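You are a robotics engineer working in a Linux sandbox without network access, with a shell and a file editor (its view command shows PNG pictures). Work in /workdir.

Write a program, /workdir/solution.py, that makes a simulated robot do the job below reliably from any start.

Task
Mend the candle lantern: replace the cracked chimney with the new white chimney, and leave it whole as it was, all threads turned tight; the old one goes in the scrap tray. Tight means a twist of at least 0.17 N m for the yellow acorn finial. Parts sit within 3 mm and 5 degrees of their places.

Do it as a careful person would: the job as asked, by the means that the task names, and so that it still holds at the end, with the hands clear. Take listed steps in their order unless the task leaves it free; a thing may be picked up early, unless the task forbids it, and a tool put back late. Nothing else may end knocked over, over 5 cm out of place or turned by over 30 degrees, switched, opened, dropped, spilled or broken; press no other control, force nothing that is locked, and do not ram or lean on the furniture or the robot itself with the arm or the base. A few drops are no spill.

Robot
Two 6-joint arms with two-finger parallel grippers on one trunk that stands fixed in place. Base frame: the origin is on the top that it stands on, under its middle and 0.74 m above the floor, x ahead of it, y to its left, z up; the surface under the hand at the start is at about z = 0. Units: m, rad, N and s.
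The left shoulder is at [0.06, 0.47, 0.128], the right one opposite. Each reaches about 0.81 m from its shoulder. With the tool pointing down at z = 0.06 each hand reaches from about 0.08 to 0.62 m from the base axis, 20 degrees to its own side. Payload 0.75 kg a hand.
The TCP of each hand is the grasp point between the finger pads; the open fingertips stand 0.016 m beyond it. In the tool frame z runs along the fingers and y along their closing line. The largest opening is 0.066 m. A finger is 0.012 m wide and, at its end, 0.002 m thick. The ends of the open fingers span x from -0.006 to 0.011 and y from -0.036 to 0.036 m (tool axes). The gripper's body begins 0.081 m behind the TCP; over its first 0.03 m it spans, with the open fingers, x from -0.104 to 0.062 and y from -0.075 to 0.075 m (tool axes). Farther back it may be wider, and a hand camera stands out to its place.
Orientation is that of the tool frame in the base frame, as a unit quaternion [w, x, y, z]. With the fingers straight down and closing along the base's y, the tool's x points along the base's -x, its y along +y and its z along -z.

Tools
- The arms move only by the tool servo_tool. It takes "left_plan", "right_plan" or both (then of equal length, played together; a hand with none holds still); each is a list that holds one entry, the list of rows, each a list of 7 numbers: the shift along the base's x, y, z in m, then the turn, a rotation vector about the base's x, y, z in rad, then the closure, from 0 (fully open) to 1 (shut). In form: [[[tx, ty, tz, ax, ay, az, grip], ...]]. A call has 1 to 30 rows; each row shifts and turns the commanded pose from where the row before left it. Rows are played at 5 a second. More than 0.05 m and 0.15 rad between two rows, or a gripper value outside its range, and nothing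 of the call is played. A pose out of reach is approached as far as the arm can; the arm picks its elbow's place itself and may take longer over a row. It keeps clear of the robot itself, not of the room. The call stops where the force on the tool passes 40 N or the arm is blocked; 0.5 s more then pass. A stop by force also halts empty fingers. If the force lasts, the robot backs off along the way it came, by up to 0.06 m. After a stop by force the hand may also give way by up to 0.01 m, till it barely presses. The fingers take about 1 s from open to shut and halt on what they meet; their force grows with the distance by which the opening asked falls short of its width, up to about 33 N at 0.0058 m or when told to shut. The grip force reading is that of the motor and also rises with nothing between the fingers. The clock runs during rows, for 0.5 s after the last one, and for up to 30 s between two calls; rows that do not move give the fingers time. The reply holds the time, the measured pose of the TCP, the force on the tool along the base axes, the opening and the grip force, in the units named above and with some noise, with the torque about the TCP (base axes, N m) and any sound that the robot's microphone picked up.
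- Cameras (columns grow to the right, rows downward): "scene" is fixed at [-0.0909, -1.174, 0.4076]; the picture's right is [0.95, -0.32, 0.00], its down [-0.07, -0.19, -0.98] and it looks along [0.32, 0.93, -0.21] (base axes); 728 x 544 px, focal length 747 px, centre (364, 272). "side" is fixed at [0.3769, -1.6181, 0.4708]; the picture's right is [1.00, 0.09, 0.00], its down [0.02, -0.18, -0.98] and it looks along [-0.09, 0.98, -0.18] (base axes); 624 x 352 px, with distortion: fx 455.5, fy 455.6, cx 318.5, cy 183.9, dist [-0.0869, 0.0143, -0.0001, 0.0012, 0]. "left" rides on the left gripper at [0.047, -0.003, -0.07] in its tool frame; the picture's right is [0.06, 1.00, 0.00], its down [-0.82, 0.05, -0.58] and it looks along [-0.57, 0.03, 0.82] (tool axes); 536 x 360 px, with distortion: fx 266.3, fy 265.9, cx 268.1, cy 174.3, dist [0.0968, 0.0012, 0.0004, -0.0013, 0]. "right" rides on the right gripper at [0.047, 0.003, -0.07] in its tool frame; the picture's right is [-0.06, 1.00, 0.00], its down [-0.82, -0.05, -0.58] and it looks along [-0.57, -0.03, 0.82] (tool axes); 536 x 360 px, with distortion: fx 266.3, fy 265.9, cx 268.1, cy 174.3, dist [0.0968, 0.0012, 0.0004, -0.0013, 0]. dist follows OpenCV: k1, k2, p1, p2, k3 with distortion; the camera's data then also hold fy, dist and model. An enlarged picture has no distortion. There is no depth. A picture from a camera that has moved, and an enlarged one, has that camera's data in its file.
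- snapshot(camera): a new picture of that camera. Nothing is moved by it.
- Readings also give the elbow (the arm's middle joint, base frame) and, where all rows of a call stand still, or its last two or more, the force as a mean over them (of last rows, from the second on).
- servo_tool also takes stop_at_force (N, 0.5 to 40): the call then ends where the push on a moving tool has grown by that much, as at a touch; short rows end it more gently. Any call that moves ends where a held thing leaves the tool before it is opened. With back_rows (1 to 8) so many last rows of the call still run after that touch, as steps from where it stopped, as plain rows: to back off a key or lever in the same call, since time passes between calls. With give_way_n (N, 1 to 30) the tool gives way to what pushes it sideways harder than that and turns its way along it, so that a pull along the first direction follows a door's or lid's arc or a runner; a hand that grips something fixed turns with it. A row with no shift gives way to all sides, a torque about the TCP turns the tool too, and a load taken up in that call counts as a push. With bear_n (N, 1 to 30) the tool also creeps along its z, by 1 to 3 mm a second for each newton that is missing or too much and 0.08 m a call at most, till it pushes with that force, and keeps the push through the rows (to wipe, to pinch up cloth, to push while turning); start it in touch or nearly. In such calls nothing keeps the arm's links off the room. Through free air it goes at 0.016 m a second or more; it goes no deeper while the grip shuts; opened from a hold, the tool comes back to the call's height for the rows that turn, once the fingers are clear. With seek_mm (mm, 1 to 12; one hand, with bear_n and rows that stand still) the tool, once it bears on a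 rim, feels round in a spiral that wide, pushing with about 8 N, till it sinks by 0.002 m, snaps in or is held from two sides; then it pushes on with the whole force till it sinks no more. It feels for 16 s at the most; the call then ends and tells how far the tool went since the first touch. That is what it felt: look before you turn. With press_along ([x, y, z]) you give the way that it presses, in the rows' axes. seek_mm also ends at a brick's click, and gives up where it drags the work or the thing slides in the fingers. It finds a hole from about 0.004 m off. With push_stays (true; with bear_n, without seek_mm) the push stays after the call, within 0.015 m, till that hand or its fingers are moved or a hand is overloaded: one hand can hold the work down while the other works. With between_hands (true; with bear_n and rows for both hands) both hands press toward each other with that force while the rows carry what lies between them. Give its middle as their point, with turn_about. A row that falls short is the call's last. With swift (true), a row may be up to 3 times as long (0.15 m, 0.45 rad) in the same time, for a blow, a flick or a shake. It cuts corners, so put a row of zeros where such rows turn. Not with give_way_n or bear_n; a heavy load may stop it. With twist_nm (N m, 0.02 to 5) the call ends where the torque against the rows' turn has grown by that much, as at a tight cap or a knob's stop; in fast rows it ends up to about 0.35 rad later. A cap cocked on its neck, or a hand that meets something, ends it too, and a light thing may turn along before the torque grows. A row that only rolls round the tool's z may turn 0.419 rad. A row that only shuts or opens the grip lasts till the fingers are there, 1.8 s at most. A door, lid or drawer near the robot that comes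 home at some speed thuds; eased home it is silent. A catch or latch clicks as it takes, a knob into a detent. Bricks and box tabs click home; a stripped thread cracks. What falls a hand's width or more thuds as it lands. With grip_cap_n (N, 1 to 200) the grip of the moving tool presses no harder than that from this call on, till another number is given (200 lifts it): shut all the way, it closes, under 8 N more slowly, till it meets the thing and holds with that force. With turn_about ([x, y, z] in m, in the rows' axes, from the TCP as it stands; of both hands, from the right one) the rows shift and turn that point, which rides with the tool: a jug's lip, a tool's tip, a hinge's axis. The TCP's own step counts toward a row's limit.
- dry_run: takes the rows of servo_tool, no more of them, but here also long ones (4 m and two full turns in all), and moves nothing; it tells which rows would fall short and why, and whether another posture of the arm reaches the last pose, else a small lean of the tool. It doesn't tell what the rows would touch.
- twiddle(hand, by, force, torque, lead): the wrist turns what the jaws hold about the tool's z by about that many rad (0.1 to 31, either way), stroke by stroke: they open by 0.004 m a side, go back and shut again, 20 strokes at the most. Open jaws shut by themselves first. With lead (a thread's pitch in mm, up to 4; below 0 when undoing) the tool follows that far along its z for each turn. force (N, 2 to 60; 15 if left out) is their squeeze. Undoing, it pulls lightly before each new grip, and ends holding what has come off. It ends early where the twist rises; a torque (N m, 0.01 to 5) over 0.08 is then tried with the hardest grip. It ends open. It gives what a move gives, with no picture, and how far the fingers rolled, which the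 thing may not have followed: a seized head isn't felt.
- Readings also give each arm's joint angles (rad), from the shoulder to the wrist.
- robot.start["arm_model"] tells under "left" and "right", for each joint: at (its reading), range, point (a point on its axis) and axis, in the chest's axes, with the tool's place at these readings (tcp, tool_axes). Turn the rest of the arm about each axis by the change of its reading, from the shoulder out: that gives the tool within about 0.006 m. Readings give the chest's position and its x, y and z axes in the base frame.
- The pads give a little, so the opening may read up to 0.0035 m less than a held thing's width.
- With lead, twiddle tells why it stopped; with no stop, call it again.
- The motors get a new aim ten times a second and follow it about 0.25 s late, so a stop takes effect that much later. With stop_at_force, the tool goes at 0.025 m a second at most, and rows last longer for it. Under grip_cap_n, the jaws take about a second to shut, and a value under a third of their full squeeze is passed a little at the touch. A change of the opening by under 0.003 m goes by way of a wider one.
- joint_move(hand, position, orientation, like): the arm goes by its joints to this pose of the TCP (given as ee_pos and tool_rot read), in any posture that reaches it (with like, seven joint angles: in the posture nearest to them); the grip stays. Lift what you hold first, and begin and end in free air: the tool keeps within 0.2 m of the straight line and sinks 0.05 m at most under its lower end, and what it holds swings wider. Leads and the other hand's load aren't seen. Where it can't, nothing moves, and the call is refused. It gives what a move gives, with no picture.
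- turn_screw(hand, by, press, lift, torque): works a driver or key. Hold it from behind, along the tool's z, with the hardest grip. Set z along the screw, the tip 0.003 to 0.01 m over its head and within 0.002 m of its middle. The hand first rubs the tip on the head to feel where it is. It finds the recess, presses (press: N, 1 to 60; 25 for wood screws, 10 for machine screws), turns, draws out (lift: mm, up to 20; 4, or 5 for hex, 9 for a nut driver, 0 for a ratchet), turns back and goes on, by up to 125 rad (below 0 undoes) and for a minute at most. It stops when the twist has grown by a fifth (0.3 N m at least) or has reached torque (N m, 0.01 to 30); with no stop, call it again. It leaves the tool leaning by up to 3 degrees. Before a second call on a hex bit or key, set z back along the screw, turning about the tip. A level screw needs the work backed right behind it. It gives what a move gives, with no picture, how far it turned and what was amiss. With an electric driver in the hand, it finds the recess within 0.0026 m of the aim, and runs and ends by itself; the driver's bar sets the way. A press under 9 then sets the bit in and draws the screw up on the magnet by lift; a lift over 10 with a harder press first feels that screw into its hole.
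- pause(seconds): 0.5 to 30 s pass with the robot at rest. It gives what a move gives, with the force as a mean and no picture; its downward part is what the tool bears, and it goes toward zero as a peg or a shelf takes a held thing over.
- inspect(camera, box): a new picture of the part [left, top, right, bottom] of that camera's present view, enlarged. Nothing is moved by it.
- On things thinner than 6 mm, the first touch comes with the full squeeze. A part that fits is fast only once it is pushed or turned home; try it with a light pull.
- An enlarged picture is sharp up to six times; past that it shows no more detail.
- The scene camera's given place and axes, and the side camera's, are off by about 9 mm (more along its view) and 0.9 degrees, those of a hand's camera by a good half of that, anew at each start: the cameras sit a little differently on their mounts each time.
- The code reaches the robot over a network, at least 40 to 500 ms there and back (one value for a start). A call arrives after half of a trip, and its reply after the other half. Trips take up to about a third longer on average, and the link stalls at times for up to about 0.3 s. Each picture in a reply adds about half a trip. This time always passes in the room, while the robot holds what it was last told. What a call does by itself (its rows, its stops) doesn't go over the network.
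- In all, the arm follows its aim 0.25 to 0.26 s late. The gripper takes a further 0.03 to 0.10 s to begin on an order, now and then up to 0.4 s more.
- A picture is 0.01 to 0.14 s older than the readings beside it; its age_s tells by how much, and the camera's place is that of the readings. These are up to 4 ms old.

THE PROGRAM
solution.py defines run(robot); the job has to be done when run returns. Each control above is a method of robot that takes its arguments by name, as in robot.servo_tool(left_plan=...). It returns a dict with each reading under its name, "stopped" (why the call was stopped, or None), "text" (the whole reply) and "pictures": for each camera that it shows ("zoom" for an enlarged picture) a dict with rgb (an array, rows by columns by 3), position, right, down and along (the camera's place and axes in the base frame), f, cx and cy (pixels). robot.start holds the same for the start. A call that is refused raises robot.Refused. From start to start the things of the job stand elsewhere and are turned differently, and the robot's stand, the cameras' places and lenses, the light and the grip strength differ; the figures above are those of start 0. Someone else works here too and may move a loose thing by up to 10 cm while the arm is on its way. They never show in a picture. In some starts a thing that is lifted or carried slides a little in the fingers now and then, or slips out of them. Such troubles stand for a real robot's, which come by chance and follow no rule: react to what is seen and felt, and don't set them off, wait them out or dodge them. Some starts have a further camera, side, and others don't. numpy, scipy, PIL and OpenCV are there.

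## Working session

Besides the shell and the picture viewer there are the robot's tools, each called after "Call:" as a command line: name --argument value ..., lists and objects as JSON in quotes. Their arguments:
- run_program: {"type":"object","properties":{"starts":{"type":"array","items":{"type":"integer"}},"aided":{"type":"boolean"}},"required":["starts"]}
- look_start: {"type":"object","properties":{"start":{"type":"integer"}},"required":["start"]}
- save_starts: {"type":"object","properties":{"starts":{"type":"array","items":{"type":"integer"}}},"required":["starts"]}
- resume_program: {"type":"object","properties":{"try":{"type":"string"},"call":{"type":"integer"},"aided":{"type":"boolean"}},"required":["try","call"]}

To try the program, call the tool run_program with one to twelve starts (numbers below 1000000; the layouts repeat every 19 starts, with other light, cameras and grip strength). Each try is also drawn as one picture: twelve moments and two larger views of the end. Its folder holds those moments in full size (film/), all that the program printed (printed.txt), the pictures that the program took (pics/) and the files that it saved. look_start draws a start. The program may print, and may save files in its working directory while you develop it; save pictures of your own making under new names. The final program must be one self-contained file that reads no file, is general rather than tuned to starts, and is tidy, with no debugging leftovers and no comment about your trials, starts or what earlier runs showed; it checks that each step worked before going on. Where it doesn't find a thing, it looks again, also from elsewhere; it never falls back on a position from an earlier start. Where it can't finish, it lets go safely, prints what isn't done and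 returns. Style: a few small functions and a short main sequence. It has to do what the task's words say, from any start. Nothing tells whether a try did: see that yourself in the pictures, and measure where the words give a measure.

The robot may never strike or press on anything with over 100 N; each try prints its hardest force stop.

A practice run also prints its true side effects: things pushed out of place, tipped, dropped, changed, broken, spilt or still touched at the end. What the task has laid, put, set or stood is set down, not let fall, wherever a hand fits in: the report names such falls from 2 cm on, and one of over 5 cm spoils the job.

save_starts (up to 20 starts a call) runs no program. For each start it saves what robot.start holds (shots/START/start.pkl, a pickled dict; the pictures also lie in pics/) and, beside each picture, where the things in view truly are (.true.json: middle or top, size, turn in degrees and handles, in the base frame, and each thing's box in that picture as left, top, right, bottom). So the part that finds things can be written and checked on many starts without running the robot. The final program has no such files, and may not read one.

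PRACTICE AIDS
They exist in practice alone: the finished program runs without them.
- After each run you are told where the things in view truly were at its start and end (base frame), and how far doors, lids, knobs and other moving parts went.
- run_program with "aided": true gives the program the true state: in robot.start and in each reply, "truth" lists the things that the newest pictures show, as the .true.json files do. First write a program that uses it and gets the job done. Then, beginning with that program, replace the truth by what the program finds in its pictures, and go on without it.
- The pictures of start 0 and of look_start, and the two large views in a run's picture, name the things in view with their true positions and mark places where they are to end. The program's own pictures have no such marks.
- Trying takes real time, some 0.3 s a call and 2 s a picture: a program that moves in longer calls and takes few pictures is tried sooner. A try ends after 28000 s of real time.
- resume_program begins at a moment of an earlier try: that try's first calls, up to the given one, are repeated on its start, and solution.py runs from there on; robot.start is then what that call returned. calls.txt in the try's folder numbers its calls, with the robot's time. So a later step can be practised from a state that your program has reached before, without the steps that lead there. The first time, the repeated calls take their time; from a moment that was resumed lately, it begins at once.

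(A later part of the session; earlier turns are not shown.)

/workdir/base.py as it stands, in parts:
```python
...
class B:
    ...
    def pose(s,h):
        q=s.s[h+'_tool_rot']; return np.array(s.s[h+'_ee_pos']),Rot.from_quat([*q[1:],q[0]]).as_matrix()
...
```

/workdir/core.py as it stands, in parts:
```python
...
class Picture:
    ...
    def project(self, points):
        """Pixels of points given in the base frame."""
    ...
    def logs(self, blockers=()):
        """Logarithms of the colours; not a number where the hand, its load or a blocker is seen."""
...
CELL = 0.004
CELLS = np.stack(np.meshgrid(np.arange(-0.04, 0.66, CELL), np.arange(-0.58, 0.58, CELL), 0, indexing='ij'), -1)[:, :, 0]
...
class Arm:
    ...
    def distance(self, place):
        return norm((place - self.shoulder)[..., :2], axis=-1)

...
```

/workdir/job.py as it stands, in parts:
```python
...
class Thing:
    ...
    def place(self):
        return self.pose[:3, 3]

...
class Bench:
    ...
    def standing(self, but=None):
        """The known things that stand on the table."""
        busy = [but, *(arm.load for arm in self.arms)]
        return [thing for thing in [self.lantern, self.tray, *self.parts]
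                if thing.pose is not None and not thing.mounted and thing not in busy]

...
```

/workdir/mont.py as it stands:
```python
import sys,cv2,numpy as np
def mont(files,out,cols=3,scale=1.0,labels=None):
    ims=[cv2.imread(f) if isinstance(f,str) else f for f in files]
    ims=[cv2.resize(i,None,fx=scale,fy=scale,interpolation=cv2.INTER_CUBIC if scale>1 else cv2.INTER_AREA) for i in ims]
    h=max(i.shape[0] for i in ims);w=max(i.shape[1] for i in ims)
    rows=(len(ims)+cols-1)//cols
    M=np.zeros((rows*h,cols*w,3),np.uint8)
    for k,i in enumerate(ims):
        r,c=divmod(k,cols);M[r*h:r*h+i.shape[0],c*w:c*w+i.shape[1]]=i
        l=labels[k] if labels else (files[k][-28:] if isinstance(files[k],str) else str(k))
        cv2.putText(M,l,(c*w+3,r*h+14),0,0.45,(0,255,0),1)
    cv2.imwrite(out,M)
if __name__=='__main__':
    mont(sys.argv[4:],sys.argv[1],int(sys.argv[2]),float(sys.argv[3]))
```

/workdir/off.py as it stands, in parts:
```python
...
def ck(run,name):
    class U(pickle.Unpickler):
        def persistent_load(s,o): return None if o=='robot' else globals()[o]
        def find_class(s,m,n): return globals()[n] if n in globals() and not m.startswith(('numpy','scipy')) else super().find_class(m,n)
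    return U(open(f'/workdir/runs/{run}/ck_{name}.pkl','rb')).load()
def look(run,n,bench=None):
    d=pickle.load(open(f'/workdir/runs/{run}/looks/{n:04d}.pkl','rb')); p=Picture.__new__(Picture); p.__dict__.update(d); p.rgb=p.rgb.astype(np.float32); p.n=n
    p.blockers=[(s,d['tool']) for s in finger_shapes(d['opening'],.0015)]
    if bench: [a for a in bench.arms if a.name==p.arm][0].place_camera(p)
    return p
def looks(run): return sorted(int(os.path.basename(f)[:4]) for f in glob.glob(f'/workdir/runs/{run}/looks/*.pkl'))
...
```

```bash
cd /workdir && cat dev.py exp.py off.py mk.sh tl.py; ls runs
```

```text
# ---- dev helpers
import pickle, time, sys, os, traceback
np.set_printoptions(precision=4,suppress=True,linewidth=200)
LOG=open('log.txt','w')
def say(*a): print(*a,file=LOG,flush=True)
class Rec:
    def __init__(s,robot): s.r=robot; s.start=robot.start; s.Refused=robot.Refused; s.truth=robot.start.get('truth'); s.n=0; s.np=0; s.t=0
    def __getattr__(s,name):
        def f(**k):
            t=time.time(); r=getattr(s.r,name)(**k); s.n+=1; s.t=r.get('clock',s.t)
            if r.get('pictures'): s.truth=r.get('truth')
            if name not in('snapshot','inspect','dry_run'):
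                h=k.get('hand') or ('left' if 'left_plan' in k else 'right')
                extra={a:b for a,b in k.items() if not a.endswith('_plan') and a not in('hand','position','orientation','like')}
                say(f'        [{s.n}] {name[:5]} {h[0]} t={r["clock"]}',extra or '','p',r[h+'_ee_pos'],'q',r[h+'_joint angles'][3:4]+r[h+'_joint angles'][5:],'F',r[h+'_contact_force'],'Tz',r[h+'_wrist_torque'][2],'w',r[h+'_grip_width'],r[h+'_grip_force'],('STOP '+r['stopped']) if r['stopped'] else '',r.get('sound') or '')
            return r
        return f
def show(pose):
    return 'p%s tilt%s yaw%.1f'%((pose[:3,3]*1e3).round(1),np.degrees(pose[:2,2]).round(1),np.degrees(heading(pose[:,0])))
def brief(x):
    if isinstance(x,(Thing,Arm)): return x.name
    if isinstance(x,np.ndarray) and x.shape==(4,4): return show(x)
    if isinstance(x,np.ndarray) and x.size<7: return str((x*1e3).round(1))
    if isinstance(x,(float,np.floating)): return '%.4f'%x
    if isinstance(x,(int,bool,np.bool_,str)): return str(x)
    if isinstance(x,tuple): return '('+', '.join(map(brief,x))+')'
    return ''
G={'depth':0,'robot':None}
NAMES={'lantern':'black candle lantern','roof':'round lantern roof','finial':'yellow acorn finial'}
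def truth_of(thing):
    T=[t for t in (G['robot'].truth or []) if t['name']==NAMES.get(thing.name,thing.name) and 'centre' in t]
    if not T or thing.pose is None: return ''
    t=min(T,key=lambda t:norm(np.array(t['centre'][:2])-thing.place[:2]))
    return 'TRUE %s z%s tilt%s yaw%s'%(t['centre'][:2],t['foot_top_z'][0],t['tilt'],t['yaw'])
def traced(f,name):
    def g(*a,**k):
        pad='  '*G['depth']; say(pad+'>',name,*map(brief,a),'t=%s n=%d'%(G['robot'].t,G['robot'].n)); G['depth']+=1
        try: r=f(*a,**k)
        except Trouble as e: say(pad+'!',name,'TROUBLE',e); raise
        finally: G['depth']-=1
        extra=[show(x.pose)+' '+truth_of(x) for x in a if isinstance(x,Thing) and x.pose is not None and name in('recognise','refine')]
        if name=='measure_grip': extra=['held',show(a[0].held()),'intool',show(frame(turn=[0,np.pi,0])@a[0].grip)]; a[0].load.pose=a[0].held(); extra.append(truth_of(a[0].load))
        if r is not None or extra: say(pad+'<',name,brief(r),*extra)
        return r
    return g
_fit=fit
def fit(*a,**k):
    r=_fit(*a,**k); say('        fit q=%.2f'%r[1],show(r[0]),'pic',getattr(a[0],'n','')); return r
_look=Arm.look
def look(self,*a,**k):
    p=_look(self,*a,**k); p.n=G['robot'].n
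    os.makedirs('looks',exist_ok=True)
    pickle.dump(dict(rgb=p.rgb.astype(np.uint8),focal=p.focal,centre=p.centre,dist=p.dist,pose=p.pose,tool=self.tool(),opening=p.opening,arm=self.name,load=self.load and self.load.name,grip=self.grip,truth=G['robot'].truth,angles=p.angles),open(f'looks/{p.n:04d}.pkl','wb'))
    return p
Arm.look=look
for _n in 'survey calibrate chart recognise locate refine measure_grip approach close_on pick lower set_down free_place park regrip unscrew find_offsets tray_pose grip_for screw_on tighten mount seat_roof seat_chimney scrap shift_lantern locate_tray check_whole stand_up'.split():
    if _n in globals(): globals()[_n]=traced(globals()[_n],_n)
_play=Arm.play
def play(self,path,**k):
    try: return _play(self,path,**k)
    finally:
        if G.get('trail'):
            tau=self.chain(self.angles())[1].T@np.r_[self.reading('contact_force'),self.reading('wrist_torque')]
            say('           trail',((self.aim-self.angles())*1e3).round(1),'slack',(self.slack*1e3).round(0),'tau',tau.round(2))
Arm.play=play
_settle=Arm.settle
def settle(self,goal,*a,**k):
    n=G['robot'].n; r=_settle(self,goal,*a,**k); say('      settle',r,G['robot'].n-n,(gap(goal,self.tool())*1e3).round(1)); return r
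Arm.settle=settle
def checkpoint(robot,name,obj):
    import types; m=types.ModuleType(__name__); m.__dict__.update(globals()); sys.modules[__name__]=m
    class P(pickle.Pickler):
        def persistent_id(s,o):
            if o is robot: return 'robot'
            for k in('FINIAL','ROOF','CHIMNEY','STAND','FINIAL_PROBES','ROOF_PROBES','CHIMNEY_PROBES','WHOLE_PROBES'):
                if o is globals()[k]: return k
    with open(f'ck_{name}.pkl','wb') as f: P(f).dump((robot.n,obj))
    say('CHECKPOINT',name,robot.n)
def restore(robot,path):
    class U(pickle.Unpickler):
        def persistent_load(s,o): return robot if o=='robot' else globals()[o]
        def find_class(s,m,n): return globals()[n] if n in globals() and not m.startswith(('numpy','scipy')) else super().find_class(m,n)
    robot.n,obj=U(open(path,'rb')).load(); return obj
def run(robot):
    robot=G['robot']=Rec(robot); b=Bench(robot); rng=np.random.default_rng(0)
    try:
        for a in b.arms: a.jump(resting(a))
        a=b.arms[0]
        for r,z in((.25,.31),(.46,.27),(.52,.26)):
            a.move(a.eased(stance(a,20,r,z))); a.find_lag(); say('LAG left',r,(a.lag*1e3).round(1))
        a=b.arms[1]
        for r,z in((.25,.31),(.46,.27),(.52,.26),(.46,.27)):
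            a.move(a.eased(stance(a,0,r,z))); a.find_lag(); say('LAG right',r,(a.lag*1e3).round(1))
        for r,z in((.53,.19),(.42,.19),(.45,.05)):
            P=stance(a,-5,r,z); a.move(a.eased(raised(P,.03)))
            for k in range(5): a.settle(frame(rng.normal(0,.002,3))@P,.0008)
        G['trail']=1; a.set_opening(0)
        for r in(.5,.38):
            a.move(stance(a,-5,r,.05)); a.settle(stance(a,-5,r,.03))
            for k in range(7): a.move(raised(a.tool(),-.004))
            say('PRESS')
            for k in range(4): a.play([a.aim-a.chain(a.aim)[1][2]*2/75]*3)
            a.move(stance(a,-5,r,.08))
    except Exception: say(traceback.format_exc())
import pickle,time,sys,glob,os
exec(open('/workdir/core.py').read()+open('/workdir/job.py').read())
from mont import mont
np.set_printoptions(precision=3,suppress=True,linewidth=200)
def show(pose): return 'p%s tilt%s yaw%.1f'%((pose[:3,3]*1e3).round(1),np.degrees(pose[:2,2]).round(1),np.degrees(heading(pose[:,0])))
def ck(run,name):
    class U(pickle.Unpickler):
        def persistent_load(s,o): return None if o=='robot' else globals()[o]
        def find_class(s,m,n): return globals()[n] if n in globals() and not m.startswith(('numpy','scipy')) else super().find_class(m,n)
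    return U(open(f'/workdir/runs/{run}/ck_{name}.pkl','rb')).load()
def look(run,n,bench=None):
    d=pickle.load(open(f'/workdir/runs/{run}/looks/{n:04d}.pkl','rb')); p=Picture.__new__(Picture); p.__dict__.update(d); p.rgb=p.rgb.astype(np.float32); p.n=n
    p.blockers=[(s,d['tool']) for s in finger_shapes(d['opening'],.0015)]
    if bench: [a for a in bench.arms if a.name==p.arm][0].place_camera(p)
    return p
def looks(run): return sorted(int(os.path.basename(f)[:4]) for f in glob.glob(f'/workdir/runs/{run}/looks/*.pkl'))
def bgr(p): return p.rgb[...,::-1].astype(np.uint8).copy()
def draw(p,model,pose,img=None,k=1,col=(0,255,0)):
    img=cv2.resize(bgr(p),None,fx=k,fy=k,interpolation=cv2.INTER_CUBIC) if img is None else img
    for s,pts,px,n in visible_outline(p,model,pose):
        for u in px: cv2.circle(img,tuple(np.round(((u+.5)*k-.5)*8).astype(int)),4,col,-1,cv2.LINE_AA,3)
    return img
cd /workdir; cat core.py job.py dev.py exp.py > solution.py; python3 -m pyflakes solution.py 2>/dev/null | head; python3 -c "import ast;ast.parse(open('solution.py').read())"
import pickle,json,glob,numpy as np
def truth(n):
    T={}
    for f in glob.glob(f'shots/{n}/pics/*.true.json'):
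        for t in json.load(open(f))['things']:
            k=(t['name'],tuple(t.get('centre',t.get('top'))))
            T[k]=t
    return T
if __name__=='__main__':
  for n in range(19):
    s=pickle.load(open(f'shots/{n}/start.pkl','rb'))
    print('---',n,list(s['pictures']),s['left_ee_pos'],s['right_ee_pos'],s['chest position'],s['arm_model']['left']['point'][1])
    for k,t in sorted(truth(n).items()):
        if 'centre' in t: print('  ',t['name'],t['centre'],t['size'],t['yaw'],t.get('foot_top_z'))
002_start15
003_start15
004_start11
004_start13
004_start2
004_start6
005_start3
006_start15
007_start14
007_start2
008_start14
009_start14
010_start14
011_start14
012_start14
013_start15
014_start19
014_start20
014_start21
014_start22
014_start23
014_start24
015_start1
015_start14
015_start15
015_start3
015_start4
015_start8
016_start1
016_start15
017_start1
018_start1
018_start15
018_start8
```

```bash
cd /workdir && ls runs/015_start3 runs/015_start3/film; tail -c 6000 runs/015_start3/log.txt | cut -c1-220; cat mont.py
```

```text
runs/015_start3:
calls.txt
ck_survey.pkl
ck_un0.pkl
ck_un1.pkl
ck_un2.pkl
film
film.png
log.txt
looks
pics
printed.txt
room.png
solution.py

runs/015_start3/film:
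00_0s.png
01_31s.png
02_55s.png
03_89s.png
04_118s.png
05_141s.png
06_179s.png
07_211s.png
08_264s.png
09_334s.png
10_395s.png
11_487s.png
44] F [-3.0, -8.7, -5.8] Tz -0.01 w 0.0233 32.8  
        [228] servo r t=439.5  p [0.1554, -0.1727, 0.2714] q [1.609, 1.674, -0.4] F [2.9, 5.8, 2.1] Tz 0.04 w 0.0233 32.8  
        [229] servo r t=441.2  p [0.1493, -0.1892, 0.2727] q [1.667, 1.67, -0.056] F [2.4, 6.1, 3.0] Tz 0.03 w 0.0233 32.7  
        [230] servo r t=444.5  p [0.1466, -0.1836, 0.0649] q [2.206, 0.963, -0.04] F [1.3, 0.7, 3.1] Tz -0.04 w 0.0233 32.5  
      > measure_grip right t=444.5 n=230
        fit q=0.94 p[ 145.6 -187.3   63.1] tilt[-0.4 -0. ] yaw-77.7 pic 231
      < measure_grip  held p[ 145.8 -187.2   39.1] tilt[-0.4 -0. ] yaw-77.7 intool p[  0.2  -0.2 -23.5] tilt[-0.1 -0.1] yaw-151.1 TRUE [0.148, -0.189] z0.039 tilt1 yaw-91.0
      > lower right p[ 144. -192.    0.] tilt[ 0. -0.] yaw-77.9 0.0080 t=444.5 n=231
        [232] servo r t=446.3  p [0.1445, -0.1881, 0.0301] q [2.264, 0.848, -0.047] F [-0.4, 0.6, 3.0] Tz 0.0 w 0.0233 33.0  
        [233] servo r t=447.4  p [0.1445, -0.1887, 0.0298] q [2.264, 0.85, -0.047] F [0.4, 1.1, -1.0] Tz 0.05 w 0.0233 32.5  
        [234] servo r t=448.5  p [0.1444, -0.1889, 0.0312] q [2.269, 0.845, -0.052] F [0.5, 4.2, -3.1] Tz -0.02 w 0.0233 33.0  
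        [235] servo r t=449.5  p [0.145, -0.1888, 0.0346] q [2.269, 0.848, -0.045] F [-0.1, 2.7, -3.5] Tz 0.0 w 0.0233 32.9  
        [236] servo r t=450.6  p [0.1447, -0.1882, 0.0343] q [2.269, 0.848, -0.042] F [-1.3, -4.0, 0.9] Tz -0.01 w 0.0233 33.4  
        [237] servo r t=451.7  p [0.145, -0.1884, 0.0309] q [2.276, 0.831, -0.042] F [-0.5, 0.7, 3.1] Tz -0.05 w 0.0233 33.3  
        [238] servo r t=452.8  p [0.1445, -0.1878, 0.0263] q [2.278, 0.817, -0.049] F [-0.1, -0.1, 2.9] Tz 0.01 w 0.0233 33.1  
        [239] servo r t=453.8  p [0.1445, -0.1879, 0.025] q [2.281, 0.808, -0.051] F [-1.7, -3.8, 20.1] Tz 0.0 w 0.0233 33.2  
      < lower -0.0006
        [240] servo r t=454.9  p [0.1442, -0.1882, 0.0214] q [2.283, 0.801, -0.045] F [0.0, 2.5, 2.6] Tz 0.0 w 0.0365 0.1  
        [241] servo r t=456.6  p [0.1454, -0.192, 0.0792] q [2.199, 1.028, -0.045] F [0.0, 1.2, -4.6] Tz 0.05 w 0.0365 0.2  
        [242] servo r t=458.3  p [0.1457, -0.1906, 0.1436] q [2.063, 1.25, -0.049] F [0.0, 1.0, -4.4] Tz -0.01 w 0.0365 0.1  
        [243] servo r t=460.0  p [0.1445, -0.1918, 0.2056] q [1.899, 1.459, -0.051] F [-0.1, 0.9, -3.4] Tz 0.0 w 0.0365 0.0  
        [244] servo r t=461.6  p [0.1453, -0.1922, 0.2682] q [1.691, 1.663, -0.047] F [-0.5, -4.2, -4.0] Tz 0.02 w 0.0365 0.1  
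CHECKPOINT un2 244
        [245] servo r t=463.2  p [0.1436, -0.1948, 0.3124] q [1.525, 1.812, -0.047] F [-1.0, -4.6, -3.3] Tz 0.0 w 0.0365 0.0  
        [246] servo r t=466.5  p [0.3079, -0.4708, 0.3139] q [1.637, 1.826, -0.045] F [-3.7, 0.6, -3.7] Tz -0.04 w 0.0365 0.0  
> pick  left roof t=466.5 n=246
  > locate  left lantern t=466.5 n=246
        [247] servo l t=467.7  p [0.3153, 0.4647, 0.3144] q [1.621, 1.81, -0.002] F [-0.9, -0.3, -1.3] Tz 0.0 w 0.0658 0.1  
        [248] servo l t=472.5  p [0.2067, 0.0577, 0.2638] q [1.089, 1.751, -0.019] F [-0.7, 3.6, -0.5] Tz 0.05 w 0.0658 0.1  
    > recognise   lantern t=472.5 n=249
        fit q=0.79 p[226.8   7.7   0.2] tilt[0.  0.1] yaw-75.5 pic 249
    < recognise True p[226.8   7.7   0.2] tilt[0.  0.1] yaw-75.5 TRUE [0.227, 0.007] z0.0 tilt0 yaw-76.0
  > grip_for  left roof t=472.5 n=249
  < grip_for p[ 3.  0. 80.] tilt[0. 0.] yaw180.0
  > approach left roof p[ 3.  0. 80.] tilt[0. 0.] yaw180.0 t=472.5 n=249
        [250] servo l t=475.6  p [0.2237, -0.0018, 0.2626] q [0.611, 1.913, -0.105] F [-3.7, 12.0, -7.0] Tz 0.05 w 0.0658 0.0  
        [251] servo l t=476.7  p [0.224, -0.0044, 0.2523] q [0.614, 1.911, -0.117] F [-0.8, 5.3, -1.6] Tz -0.03 w 0.0658 0.0  
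    > refine left roof t=476.7 n=251
        fit q=0.88 p[227.2   8.1 150.4] tilt[ 0.  -0.1] yaw-75.2 pic 252
    < refine  p[227.2   8.1 150.4] tilt[ 0.  -0.1] yaw-75.2 TRUE [0.227, 0.007] z0.15 tilt0 yaw-76.0
        [253] servo l t=478.3  p [0.2243, -0.0041, 0.2522] q [0.614, 1.911, -0.117] F [-0.2, 1.3, 0.8] Tz -0.02 w 0.03 0.1  
        [254] servo l t=479.3  p [0.224, -0.0055, 0.2486] q [0.627, 1.899, -0.106] F [2.4, -4.4, 1.6] Tz 0.0 w 0.03 0.1  
        [255] servo l t=480.4  p [0.2244, -0.0044, 0.2528] q [0.621, 1.904, -0.103] F [3.7, -16.4, 6.4] Tz -0.02 w 0.03 0.1  
        [256] servo l t=481.9  p [0.2252, -0.0043, 0.2313] q [0.78, 1.789, -0.103] F [4.8, -15.6, 5.4] Tz 0.02 w 0.03 0.0  
        [257] servo l t=482.9  p [0.2244, -0.0038, 0.2313] q [0.785, 1.787, -0.11] F [2.9, -8.6, 1.6] Tz 0.01 w 0.03 0.0  
  > close_on left roof t=482.9 n=257
        [258] servo l t=484.2  p [0.224, -0.0038, 0.2315] q [0.785, 1.787, -0.11] F [2.4, -9.4, 0.5] Tz 0.0 w 0.0057 33.0  
        [259] servo l t=485.9  p [0.2234, -0.0014, 0.2598] q [0.642, 1.894, -0.11] F [-3.9, 12.1, -8.3] Tz -0.03 w 0.0057 32.9  
        [260] servo l t=487.2  p [0.2231, -0.0004, 0.271] q [0.548, 1.958, -0.11] F [-4.2, 11.2, -7.9] Tz 0.04 w 0.0057 33.2  
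  > measure_grip left t=487.2 n=260
        fit q=0.88 p[226.1  11.4 270. ] tilt[-0.2  0.6] yaw-75.1 pic 261
  < measure_grip  held p[226.4  10.5 190. ] tilt[-0.2  0.6] yaw-75.1 intool p[ -3.6   0.2 -79.4] tilt[ 0.1 -0.1] yaw0.6 TRUE [0.226, 0.01] z0.189 tilt1 yaw-76.0
> park  left t=487.2 n=261
  > free_place  left roof t=487.2 n=261
  ! free_place TROUBLE there is no room for the roof
! park TROUBLE there is no room for the roof
Traceback (most recent call last):
  File "solution.py", line 1010, in run
    a=b.arm_for(b.lantern.place); pick(b,a,b.roof); park(b,a); checkpoint(robot,'roof',b)
                                                    ~~~~^^^^^
  File "solution.py", line 969, in g
    try: r=f(*a,**k)
           ~^^^^^^^^
  File "solution.py", line 888, in park
    place = free_place(bench, arm, part)
  File "solution.py", line 969, in g
    try: r=f(*a,**k)
           ~^^^^^^^^
  File "solution.py", line 882, in free_place
    raise Trouble(f'there is no room for the {part.name}')
<run_path>.Trouble: there is no room for the roof

import sys,cv2,numpy as np
def mont(files,out,cols=3,scale=1.0,labels=None):
    ims=[cv2.imread(f) if isinstance(f,str) else f for f in files]
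    ims=[cv2.resize(i,None,fx=scale,fy=scale,interpolation=cv2.INTER_CUBIC if scale>1 else cv2.INTER_AREA) for i in ims]
    h=max(i.shape[0] for i in ims);w=max(i.shape[1] for i in ims)
    rows=(len(ims)+cols-1)//cols
    M=np.zeros((rows*h,cols*w,3),np.uint8)
    for k,i in enumerate(ims):
        r,c=divmod(k,cols);M[r*h:r*h+i.shape[0],c*w:c*w+i.shape[1]]=i
        l=labels[k] if labels else (files[k][-28:] if isinstance(files[k],str) else str(k))
        cv2.putText(M,l,(c*w+3,r*h+14),0,0.45,(0,255,0),1)
    cv2.imwrite(out,M)
if __name__=='__main__':
    mont(sys.argv[4:],sys.argv[1],int(sys.argv[2]),float(sys.argv[3]))
```

View /workdir/start0/pics/000_scene.png

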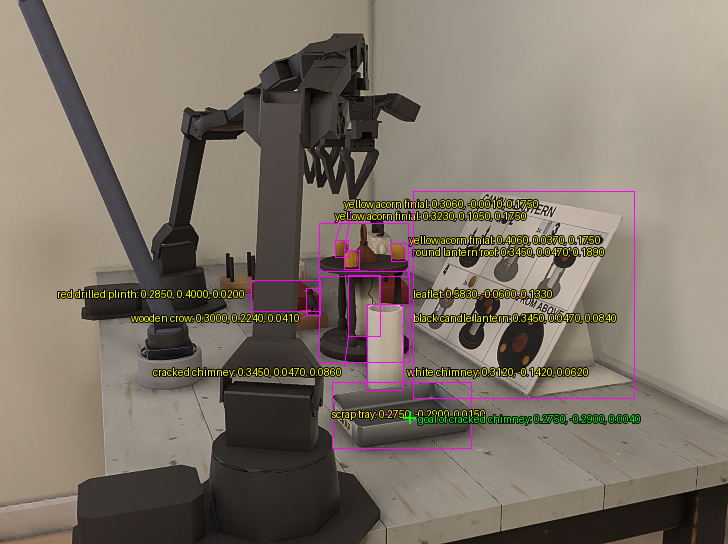

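```bash
cd /workdir && for s in 1 15 8; do echo == $s; grep -n "STOP" -B5 runs/018_start$s/log.txt | cut -c1-260 | head -8; done; ls runs/014_start19; sed -n 1,200p runs/015_start3/solution.py | grep -n "def move" ; grep -n "def move" -A14 core_v1.py; grep -n "def run" -A22 runs/015_start3/solution.py
```

```text
== 1
28-        [22] servo r t=37.9  p [0.5153, -0.4385, 0.2781] q [0.923, 1.813, 0.049] F [14.2, 0.9, 5.7] Tz 0.03 w 0.066 0.0  
29-        [23] servo r t=39.2  p [0.515, -0.4676, 0.277] q [0.885, 1.862, 0.005] F [-11.2, 0.0, -7.1] Tz 0.03 w 0.066 0.0  
30-LAG right 0.46 [ 1.8 11.8  5.6  4.4  1.   3. ]
31-        [24] servo r t=41.4  p [0.5876, -0.5177, 0.2196] q [0.569, 1.841, -0.005] F [-14.1, 1.4, -5.4] Tz 0.01 w 0.066 0.1  
32-        [25] servo r t=42.6  p [0.5897, -0.518, 0.214] q [0.576, 1.831, -0.021] F [-18.1, 0.0, 11.7] Tz 0.3 w 0.066 0.0  
33:        [26] servo r t=43.9  p [0.5879, -0.5202, 0.2099] q [0.595, 1.827, -0.031] F [5.2, -0.2, 5.3] Tz 0.06 w 0.066 0.1 STOP stopped in row 3 (right hand): the force on the tool passed its limit at 40 N (the readings are from after the stop); the commanded
== 15
32-        [25] servo r t=42.0  p [0.5884, -0.5175, 0.1969] q [0.628, 1.808, -0.003] F [-1.0, 0.2, 10.4] Tz 0.06 w 0.066 0.1  
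33-        [26] servo r t=43.2  p [0.588, -0.5175, 0.1971] q [0.623, 1.815, -0.005] F [-5.9, -0.7, 7.5] Tz 0.01 w 0.066 0.0  
34-        [27] servo r t=44.5  p [0.5866, -0.5177, 0.1943] q [0.627, 1.819, -0.005] F [-5.0, -1.2, 12.7] Tz 0.08 w 0.066 0.0  
35-        [28] servo r t=45.7  p [0.586, -0.5186, 0.1952] q [0.609, 1.836, -0.017] F [-24.6, -0.7, 10.3] Tz 0.26 w 0.066 0.1  
36-        [29] servo r t=46.9  p [0.5872, -0.5166, 0.194] q [0.635, 1.81, 0.003] F [-11.7, -0.9, 11.0] Tz 0.15 w 0.066 0.0  
37:        [30] servo r t=48.2  p [0.5871, -0.5172, 0.194] q [0.635, 1.812, -0.002] F [5.9, -1.0, 2.0] Tz 0.03 w 0.066 0.0 STOP stopped in row 3 (right hand): the force on the tool passed its limit at 40 N (the readings are from after the stop); the commanded 
== 8
29-        [23] servo r t=39.7  p [0.5122, -0.4718, 0.2809] q [0.86, 1.894, -0.007] F [-10.7, 0.3, -6.9] Tz 0.03 w 0.0661 0.0  
30-LAG right 0.46 [3.2 8.2 2.9 0.9 1.9 1.5]
31-        [24] servo r t=41.9  p [0.5891, -0.517, 0.2213] q [0.52, 1.871, -0.012] F [-24.1, 2.0, -5.8] Tz 0.16 w 0.0661 0.0  
32-        [25] servo r t=43.4  p [0.5893, -0.5161, 0.2117] q [0.611, 1.808, -0.003] F [-5.9, -0.2, 15.3] Tz 0.15 w 0.0661 0.0  
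33-        [26] servo r t=44.6  p [0.5873, -0.5173, 0.2055] q [0.63, 1.806, -0.003] F [-18.2, -0.2, 21.2] Tz 0.29 w 0.0661 0.1  
34:        [27] servo r t=45.9  p [0.5849, -0.5183, 0.2038] q [0.627, 1.822, -0.012] F [3.1, -1.2, 3.0] Tz 0.09 w 0.0661 0.0 STOP stopped in row 3 (right hand): the force on the tool passed its limit at 40 N (the readings are from after the stop); the commande
cal.pkl
calls.txt
data.pkl
film
film.png
log.txt
pics
printed.txt
solution.py
410:    def move(self, goal, pace=0.03, **options):
411-        """One straight move towards a true pose, with each joint's dead band taken up."""
412-        wanted = self.posture(goal) - self.offsets - self.angles()
413-        push = np.clip(wanted / 0.002, -1, 1)
414-        change = wanted + abs(push) * (np.sign(push) * LAG * 0.8 - self.slack)
415-        start, end = self.chain(self.aim)[0], self.chain(self.aim + change)[0]
416-        count = int(max(norm(gap(end, start)[:3]) / pace, abs(change).sum() / 0.13)) + 1
417-        path = []
418-        for share in np.arange(1, count + 1) / count:
419-            angles = self.aim + share * change
420-            pose = self.chain(angles)[0]
421-            pose[:3, 3] = start[:3, 3] + share * (end - start)[:3, 3]
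422-            path.append(self.solve(pose, angles))
423-        return self.play(path + path[-1:], **options)
424-
1003:def run(robot):
1004-    robot=G['robot']=Rec(robot); b=Bench(robot)
1005-    try:
1006-        survey(b); checkpoint(robot,'survey',b)
1007-        say('FOUND',show(b.lantern.pose),show(b.new.pose),show(b.tray.pose),[np.degrees(a.offsets).round(1) for a in b.arms])
1008-        cv2.imwrite('room.png',(b.room*1500).clip(0,255).astype(np.uint8)[::-1,::-1])
1009-        for k,f in enumerate(b.finials): unscrew(b,f); checkpoint(robot,f'un{k}',b)
1010-        a=b.arm_for(b.lantern.place); pick(b,a,b.roof); park(b,a); checkpoint(robot,'roof',b)
1011-        a.open_wide()
1012-        for back,sw in((.06,0),(.14,.3),(.14,-.3)):
1013-            a.travel(viewpoint(a,b.roof.place,back,sw)); a.look()
1014-        a=b.arm_for(b.lantern.place,b.tray.place)
1015-        for back,sw in((.14,.3),(.14,-.3),(.06,0)):
1016-            a.travel(viewpoint(a,b.lantern.place,back,sw)); a.look()
1017-        b.old.pose=b.seat(b.old); approach(a,b.old,grip_for(b,a,b.old)); close_on(a,b.old)
1018-        a.move(a.eased(raised(a.held(),.025)),.005); b.set_mounted(b.old,False); a.look(); a.rise(.19); measure_grip(a)
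1019-        for sw in(.3,-.3,0):
1020-            a.travel(viewpoint(a,b.tray.place,.06,sw)@a.grip); a.look()
1021-        p=b.tray.place+[0,0,.004]; set_down(a,upright(p,a.bearing(p)-heading(-inv(a.grip)[:,0]))); checkpoint(robot,'old',b)
1022-        for back,sw in((.06,0),(.14,.3)):
1023-            a.travel(viewpoint(a,b.tray.place,back,sw)); a.look()
1024-        for back,sw in((.14,.3),(.14,-.3),(.06,0),(0,0)):
1025-            a.travel(viewpoint(a,b.lantern.place,back,sw)); a.look()
```

```bash
cd /workdir && ls runs/018_start8/film; cat runs/018_start8/printed.txt | tail; python3 mont.py v/a.png 2 1.0 runs/018_start8/film/11_*.png runs/018_start15/film/11_*.png; python3 tl.py | head -40
```

```text
00_0s.png
01_6s.png
02_6s.png
03_12s.png
04_18s.png
05_24s.png
06_24s.png
07_29s.png
08_35s.png
09_42s.png
10_42s.png
11_46s.png
--- 0 ['scene', 'right', 'left', 'side'] [0.2736, 0.0924, 0.3084] [0.2664, -0.1114, 0.3079] [-0.0001, 0.0, 0.1279] [0.06, 0.47, 0.0]
   black candle lantern [0.345, 0.047, 0.084] [0.164, 0.164, 0.168] -99.0 [0.0, 0.169]
   black sheep head [0.21, 0.242, 0.041] [0.048, 0.054, 0.062] -90.0 [0.01, 0.072]
   cracked chimney [0.345, 0.047, 0.086] [0.056, 0.056, 0.124] -99.0 [0.024, 0.148]
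   leaflet [0.583, -0.06, 0.133] [0.42, 0.193, 0.265] -90.0 [0.0, 0.265]
   red drilled plinth [0.285, 0.4, 0.02] [0.18, 0.11, 0.04] -90.0 [0.0, 0.04]
   round lantern roof [0.345, 0.047, 0.189] [0.156, 0.156, 0.079] -99.0 [0.15, 0.229]
   scrap tray [0.275, -0.29, 0.015] [0.12, 0.16, 0.03] -90.0 [0.0, 0.03]
   white chimney [0.312, -0.142, 0.062] [0.056, 0.056, 0.124] -135.0 [0.0, 0.124]
   wooden crow [0.3, 0.224, 0.041] [0.08, 0.018, 0.062] -90.0 [0.01, 0.073]
   yellow acorn finial [0.306, -0.001, 0.175] [0.025, 0.025, 0.031] -99.0 [0.16, 0.191]
   yellow acorn finial [0.323, 0.105, 0.175] [0.025, 0.025, 0.031] -99.0 [0.16, 0.191]
   yellow acorn finial [0.406, 0.037, 0.175] [0.025, 0.025, 0.031] -99.0 [0.16, 0.191]
--- 1 ['scene', 'right', 'left', 'side'] [0.2607, 0.1247, 0.3085] [0.2791, -0.0758, 0.308] [0.0003, -0.0001, 0.128] [0.06, 0.47, 0.0]
   black candle lantern [0.337, 0.063, 0.084] [0.164, 0.164, 0.168] -99.0 [0.0, 0.169]
   black sheep head [0.21, 0.242, 0.041] [0.048, 0.054, 0.062] -90.0 [0.01, 0.072]
   cracked chimney [0.337, 0.063, 0.086] [0.056, 0.056, 0.124] -99.0 [0.024, 0.148]
   leaflet [0.555, -0.051, 0.133] [0.42, 0.193, 0.265] -87.0 [0.0, 0.265]
   red drilled plinth [0.285, 0.4, 0.02] [0.18, 0.11, 0.04] -90.0 [0.0, 0.04]
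   round lantern roof [0.337, 0.063, 0.189] [0.156, 0.156, 0.079] -99.0 [0.15, 0.229]
   scrap tray [0.275, -0.29, 0.015] [0.12, 0.16, 0.03] -90.0 [0.0, 0.03]
   white chimney [0.144, 0.006, 0.062] [0.056, 0.056, 0.124] 163.0 [0.0, 0.124]
   wooden crow [0.3, 0.224, 0.041] [0.08, 0.018, 0.062] -90.0 [0.01, 0.073]
   yellow acorn finial [0.297, 0.015, 0.175] [0.025, 0.025, 0.031] -99.0 [0.16, 0.191]
   yellow acorn finial [0.315, 0.121, 0.175] [0.025, 0.025, 0.031] -99.0 [0.16, 0.191]
   yellow acorn finial [0.398, 0.053, 0.175] [0.025, 0.025, 0.031] -99.0 [0.16, 0.191]
--- 2 ['scene', 'right', 'left', 'side'] [0.2766, 0.0823, 0.3078] [0.2768, -0.2202, 0.3366] [0.0, -0.0001, 0.1282] [0.06, 0.47, 0.0]
   black candle lantern [0.234, -0.001, 0.084] [0.164, 0.164, 0.168] -72.0 [0.0, 0.169]
   black sheep head [0.26, 0.192, 0.041] [0.048, 0.054, 0.062] -90.0 [0.01, 0.072]
   cracked chimney [0.234, -0.001, 0.086] [0.056, 0.056, 0.124] -72.0 [0.024, 0.148]
   leaflet [0.601, -0.105, 0.133] [0.42, 0.193, 0.265] -94.0 [0.0, 0.265]
   red drilled plinth [0.335, 0.35, 0.02] [0.18, 0.11, 0.04] -90.0 [0.0, 0.04]
   round lantern roof [0.234, -0.001, 0.189] [0.156, 0.156, 0.079] -72.0 [0.15, 0.229]
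   scrap tray [0.325, -0.34, 0.015] [0.12, 0.16, 0.03] -90.0 [0.0, 0.03]
   white chimney [0.386, 0.05, 0.062] [0.056, 0.056, 0.124] 11.0 [0.0, 0.124]
   wooden crow [0.35, 0.174, 0.041] [0.08, 0.018, 0.062] -90.0 [0.01, 0.073]
   yellow acorn finial [0.188, 0.041, 0.175] [0.025, 0.025, 0.031] -72.0 [0.16, 0.191]
   yellow acorn finial [0.221, -0.061, 0.175] [0.025, 0.025, 0.031] -72.0 [0.16, 0.191]
   yellow acorn finial [0.293, 0.019, 0.175] [0.025, 0.025, 0.031] -72.0 [0.16, 0.191]
--- 3 ['scene', 'right', 'left', 'side'] [0.3969, 0.4709, 0.3026] [0.3034, -0.1806, 0.3088] [-0.0001, -0.0, 0.128] [0.06, 0.47, 0.0]Traceback (most recent call last):
  File "/workdir/tl.py", line 14, in <module>
    if 'centre' in t: print('  ',t['name'],t['centre'],t['size'],t['yaw'],t.get('foot_top_z'))
                      ~~~~~^^^^^^^^^^^^^^^^^^^^^^^^^^^^^^^^^^^^^^^^^^^^^^^^^^^^^^^^^^^^^^^^^^^
BrokenPipeError: [Errno 32] Broken pipe
```

View /workdir/runs/018_start8/film.png

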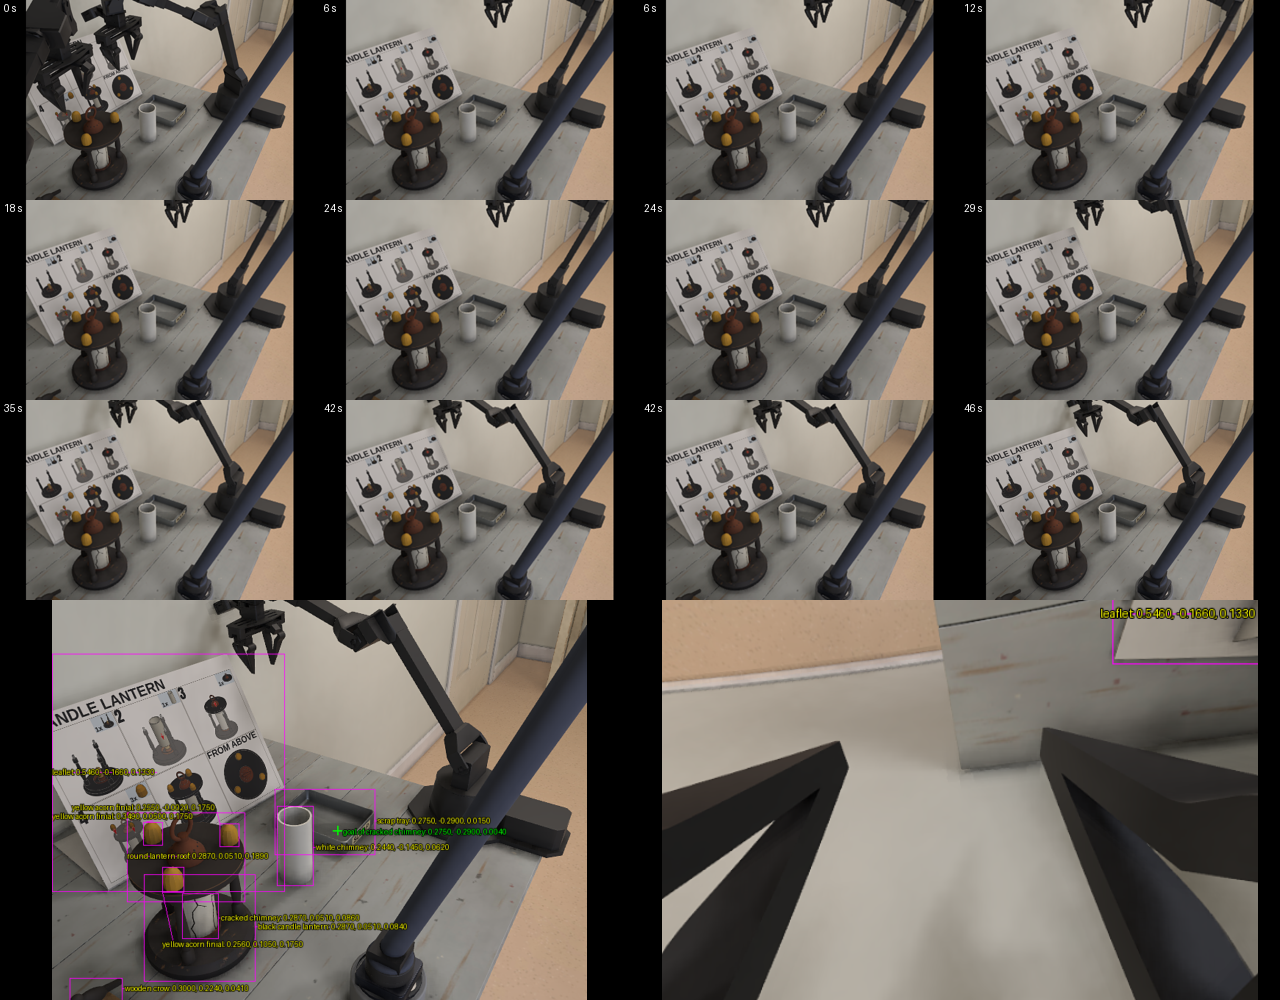

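```bash
cd /workdir && cat > t20.py <<'E'
from off import *
ims=[]
for run in ('015_start8','015_start1','015_start15','015_start3'):
    b=ck(run,'survey'); P=[look(run,n,b) for n in looks(run)[:14]]
    xs=np.arange(-0.1,0.9,0.002); ys=np.arange(-0.7,0.7,0.002)
    Gd=np.stack(np.meshgrid(xs,ys,0,indexing='ij'),-1)[:,:,0]
    L=[]
    for p in P:
        px=p.project(Gd).astype(np.float32)
        l=cv2.remap(p.logs(),px,None,cv2.INTER_NEAREST,borderValue=[np.nan]*3)
        l[norm((Gd-p.pose[:3,3])[...,:2],axis=-1)>0.55]=np.nan
        L.append(l)
    with warnings.catch_warnings():
        warnings.simplefilter('ignore'); M=np.nan_to_num(np.exp(np.nanmedian(L,0))-10)
    im=M[::-1,::-1,::-1].clip(0,255).astype(np.uint8).copy()
    for x in (.4,.5,.6,.7):
        r=int((0.9-x)/.002); cv2.line(im,(0,r),(30,r),(0,0,255),1); cv2.putText(im,str(x),(32,r+4),0,.4,(0,0,255))
    ims.append(im)
mont(ims,'v/a.png',2)
E
python3 t20.py; grep -n "STOP" runs/01[67]*/log.txt | cut -c1-200
```

```text
runs/016_start1/log.txt:22:        [22] servo r t=27.4  p [0.5763, -0.5691, 0.1772] q [0.625, 1.845, -0.042] F [2.8, -0.5, 1.7] Tz 0.0 w 0.066 0.1 STOP stopped in row 2 (right hand): the force on the Traceback (most recent call last):
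  File "/workdir/t20.py", line 4, in <module>
    b=ck(run,'survey'); P=[look(run,n,b) for n in looks(run)[:14]]
                           ~~~~^^^^^^^^^
  File "/workdir/off.py", line 14, in look
    if bench: [a for a in bench.arms if a.name==p.arm][0].place_camera(p)
                          ^^^^^^^^^^
AttributeError: 'tuple' object has no attribute 'arms'
```

View /workdir/v/a.png

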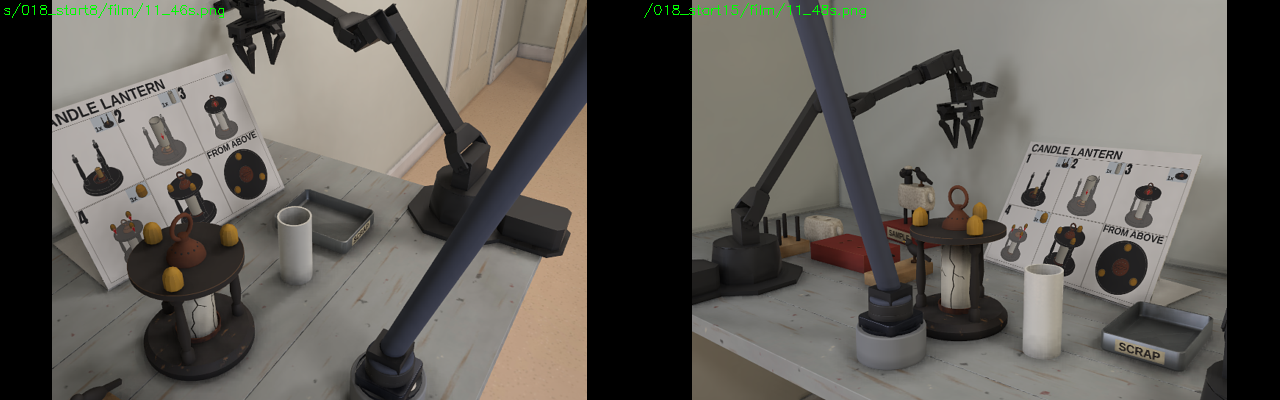

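```bash
cd /workdir && sed -i "s/b=ck(run,'survey');/b=ck(run,'survey')[1];/" t20.py && python3 t20.py
```

```text
(no output)
```

View /workdir/v/a.png

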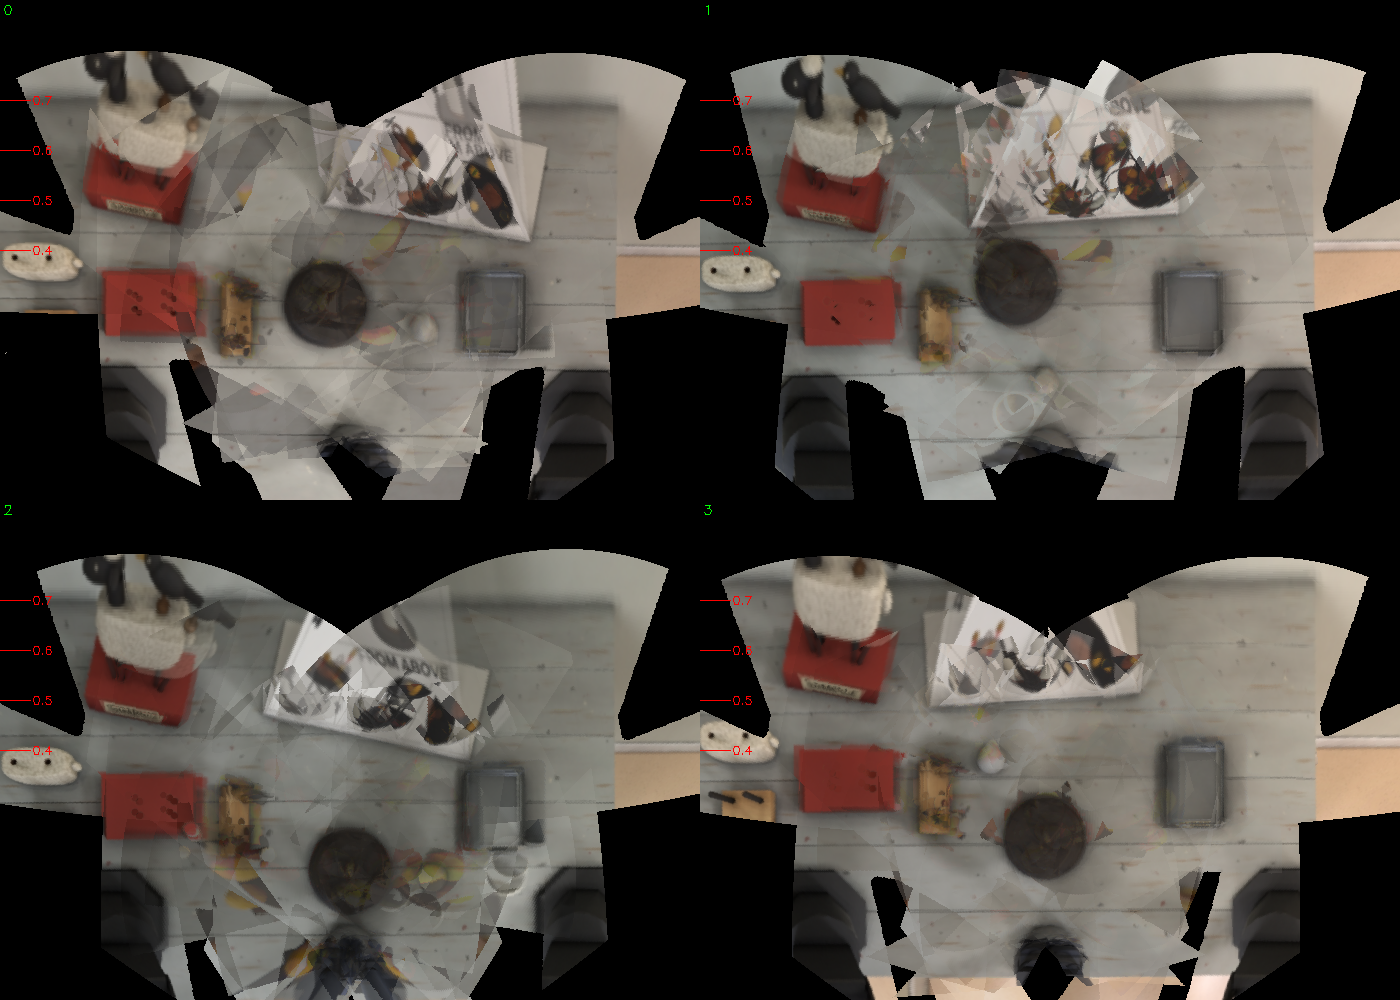

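```bash
cd /workdir && cat > t21.py <<'E'
from off import *
ims=[]
for run in ('015_start8','015_start1','015_start15','015_start3','015_start4','015_start14'):
    b=ck(run,'survey')[1]
    im=cv2.cvtColor((b.room*2000).clip(0,255).astype(np.uint8),cv2.COLOR_GRAY2BGR)
    part=b.roof
    for arm,col in zip(b.arms,((0,0,255),(0,255,0))):
        margin = b.room - max(part.radius + 0.015, 0.06)
        for other in b.standing(part):
            beside = 0.115 if other.height > part.hold + 0.06 else max(part.radius + 0.015, 0.045)
            margin = np.minimum(margin, norm((CELLS - other.place)[..., :2], axis=-1) - other.radius - beside)
        margin = np.minimum(margin, norm(CELLS, axis=-1) - 0.15)
        margin = np.minimum(margin, 0.14 - abs(arm.distance(CELLS) - 0.39))
        i=np.unravel_index(margin.argmax(),margin.shape); print(run,arm.name,margin[i].round(3),CELLS[i],arm.distance(b.lantern.place).round(3))
        cv2.circle(im,(int(i[1]),int(i[0])),int(.078/CELL),col,1)
    for t in b.standing():
        cv2.circle(im,(int((t.place[1]+.58)/CELL),int((t.place[0]+.04)/CELL)),int(t.radius/CELL),(255,128,0),1)
    ims.append(im[::-1,::-1].copy())
print(b.arms[0].limits)
mont(ims,'v/a.png',2,2)
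E
python3 t21.py
```

```text
Traceback (most recent call last):
  File "/workdir/t21.py", line 11, in <module>
    margin = np.minimum(margin, norm((CELLS - other.place)[..., :2], axis=-1) - other.radius - beside)
ValueError: operands could not be broadcast together with shapes (175,311) (175,290) 
```

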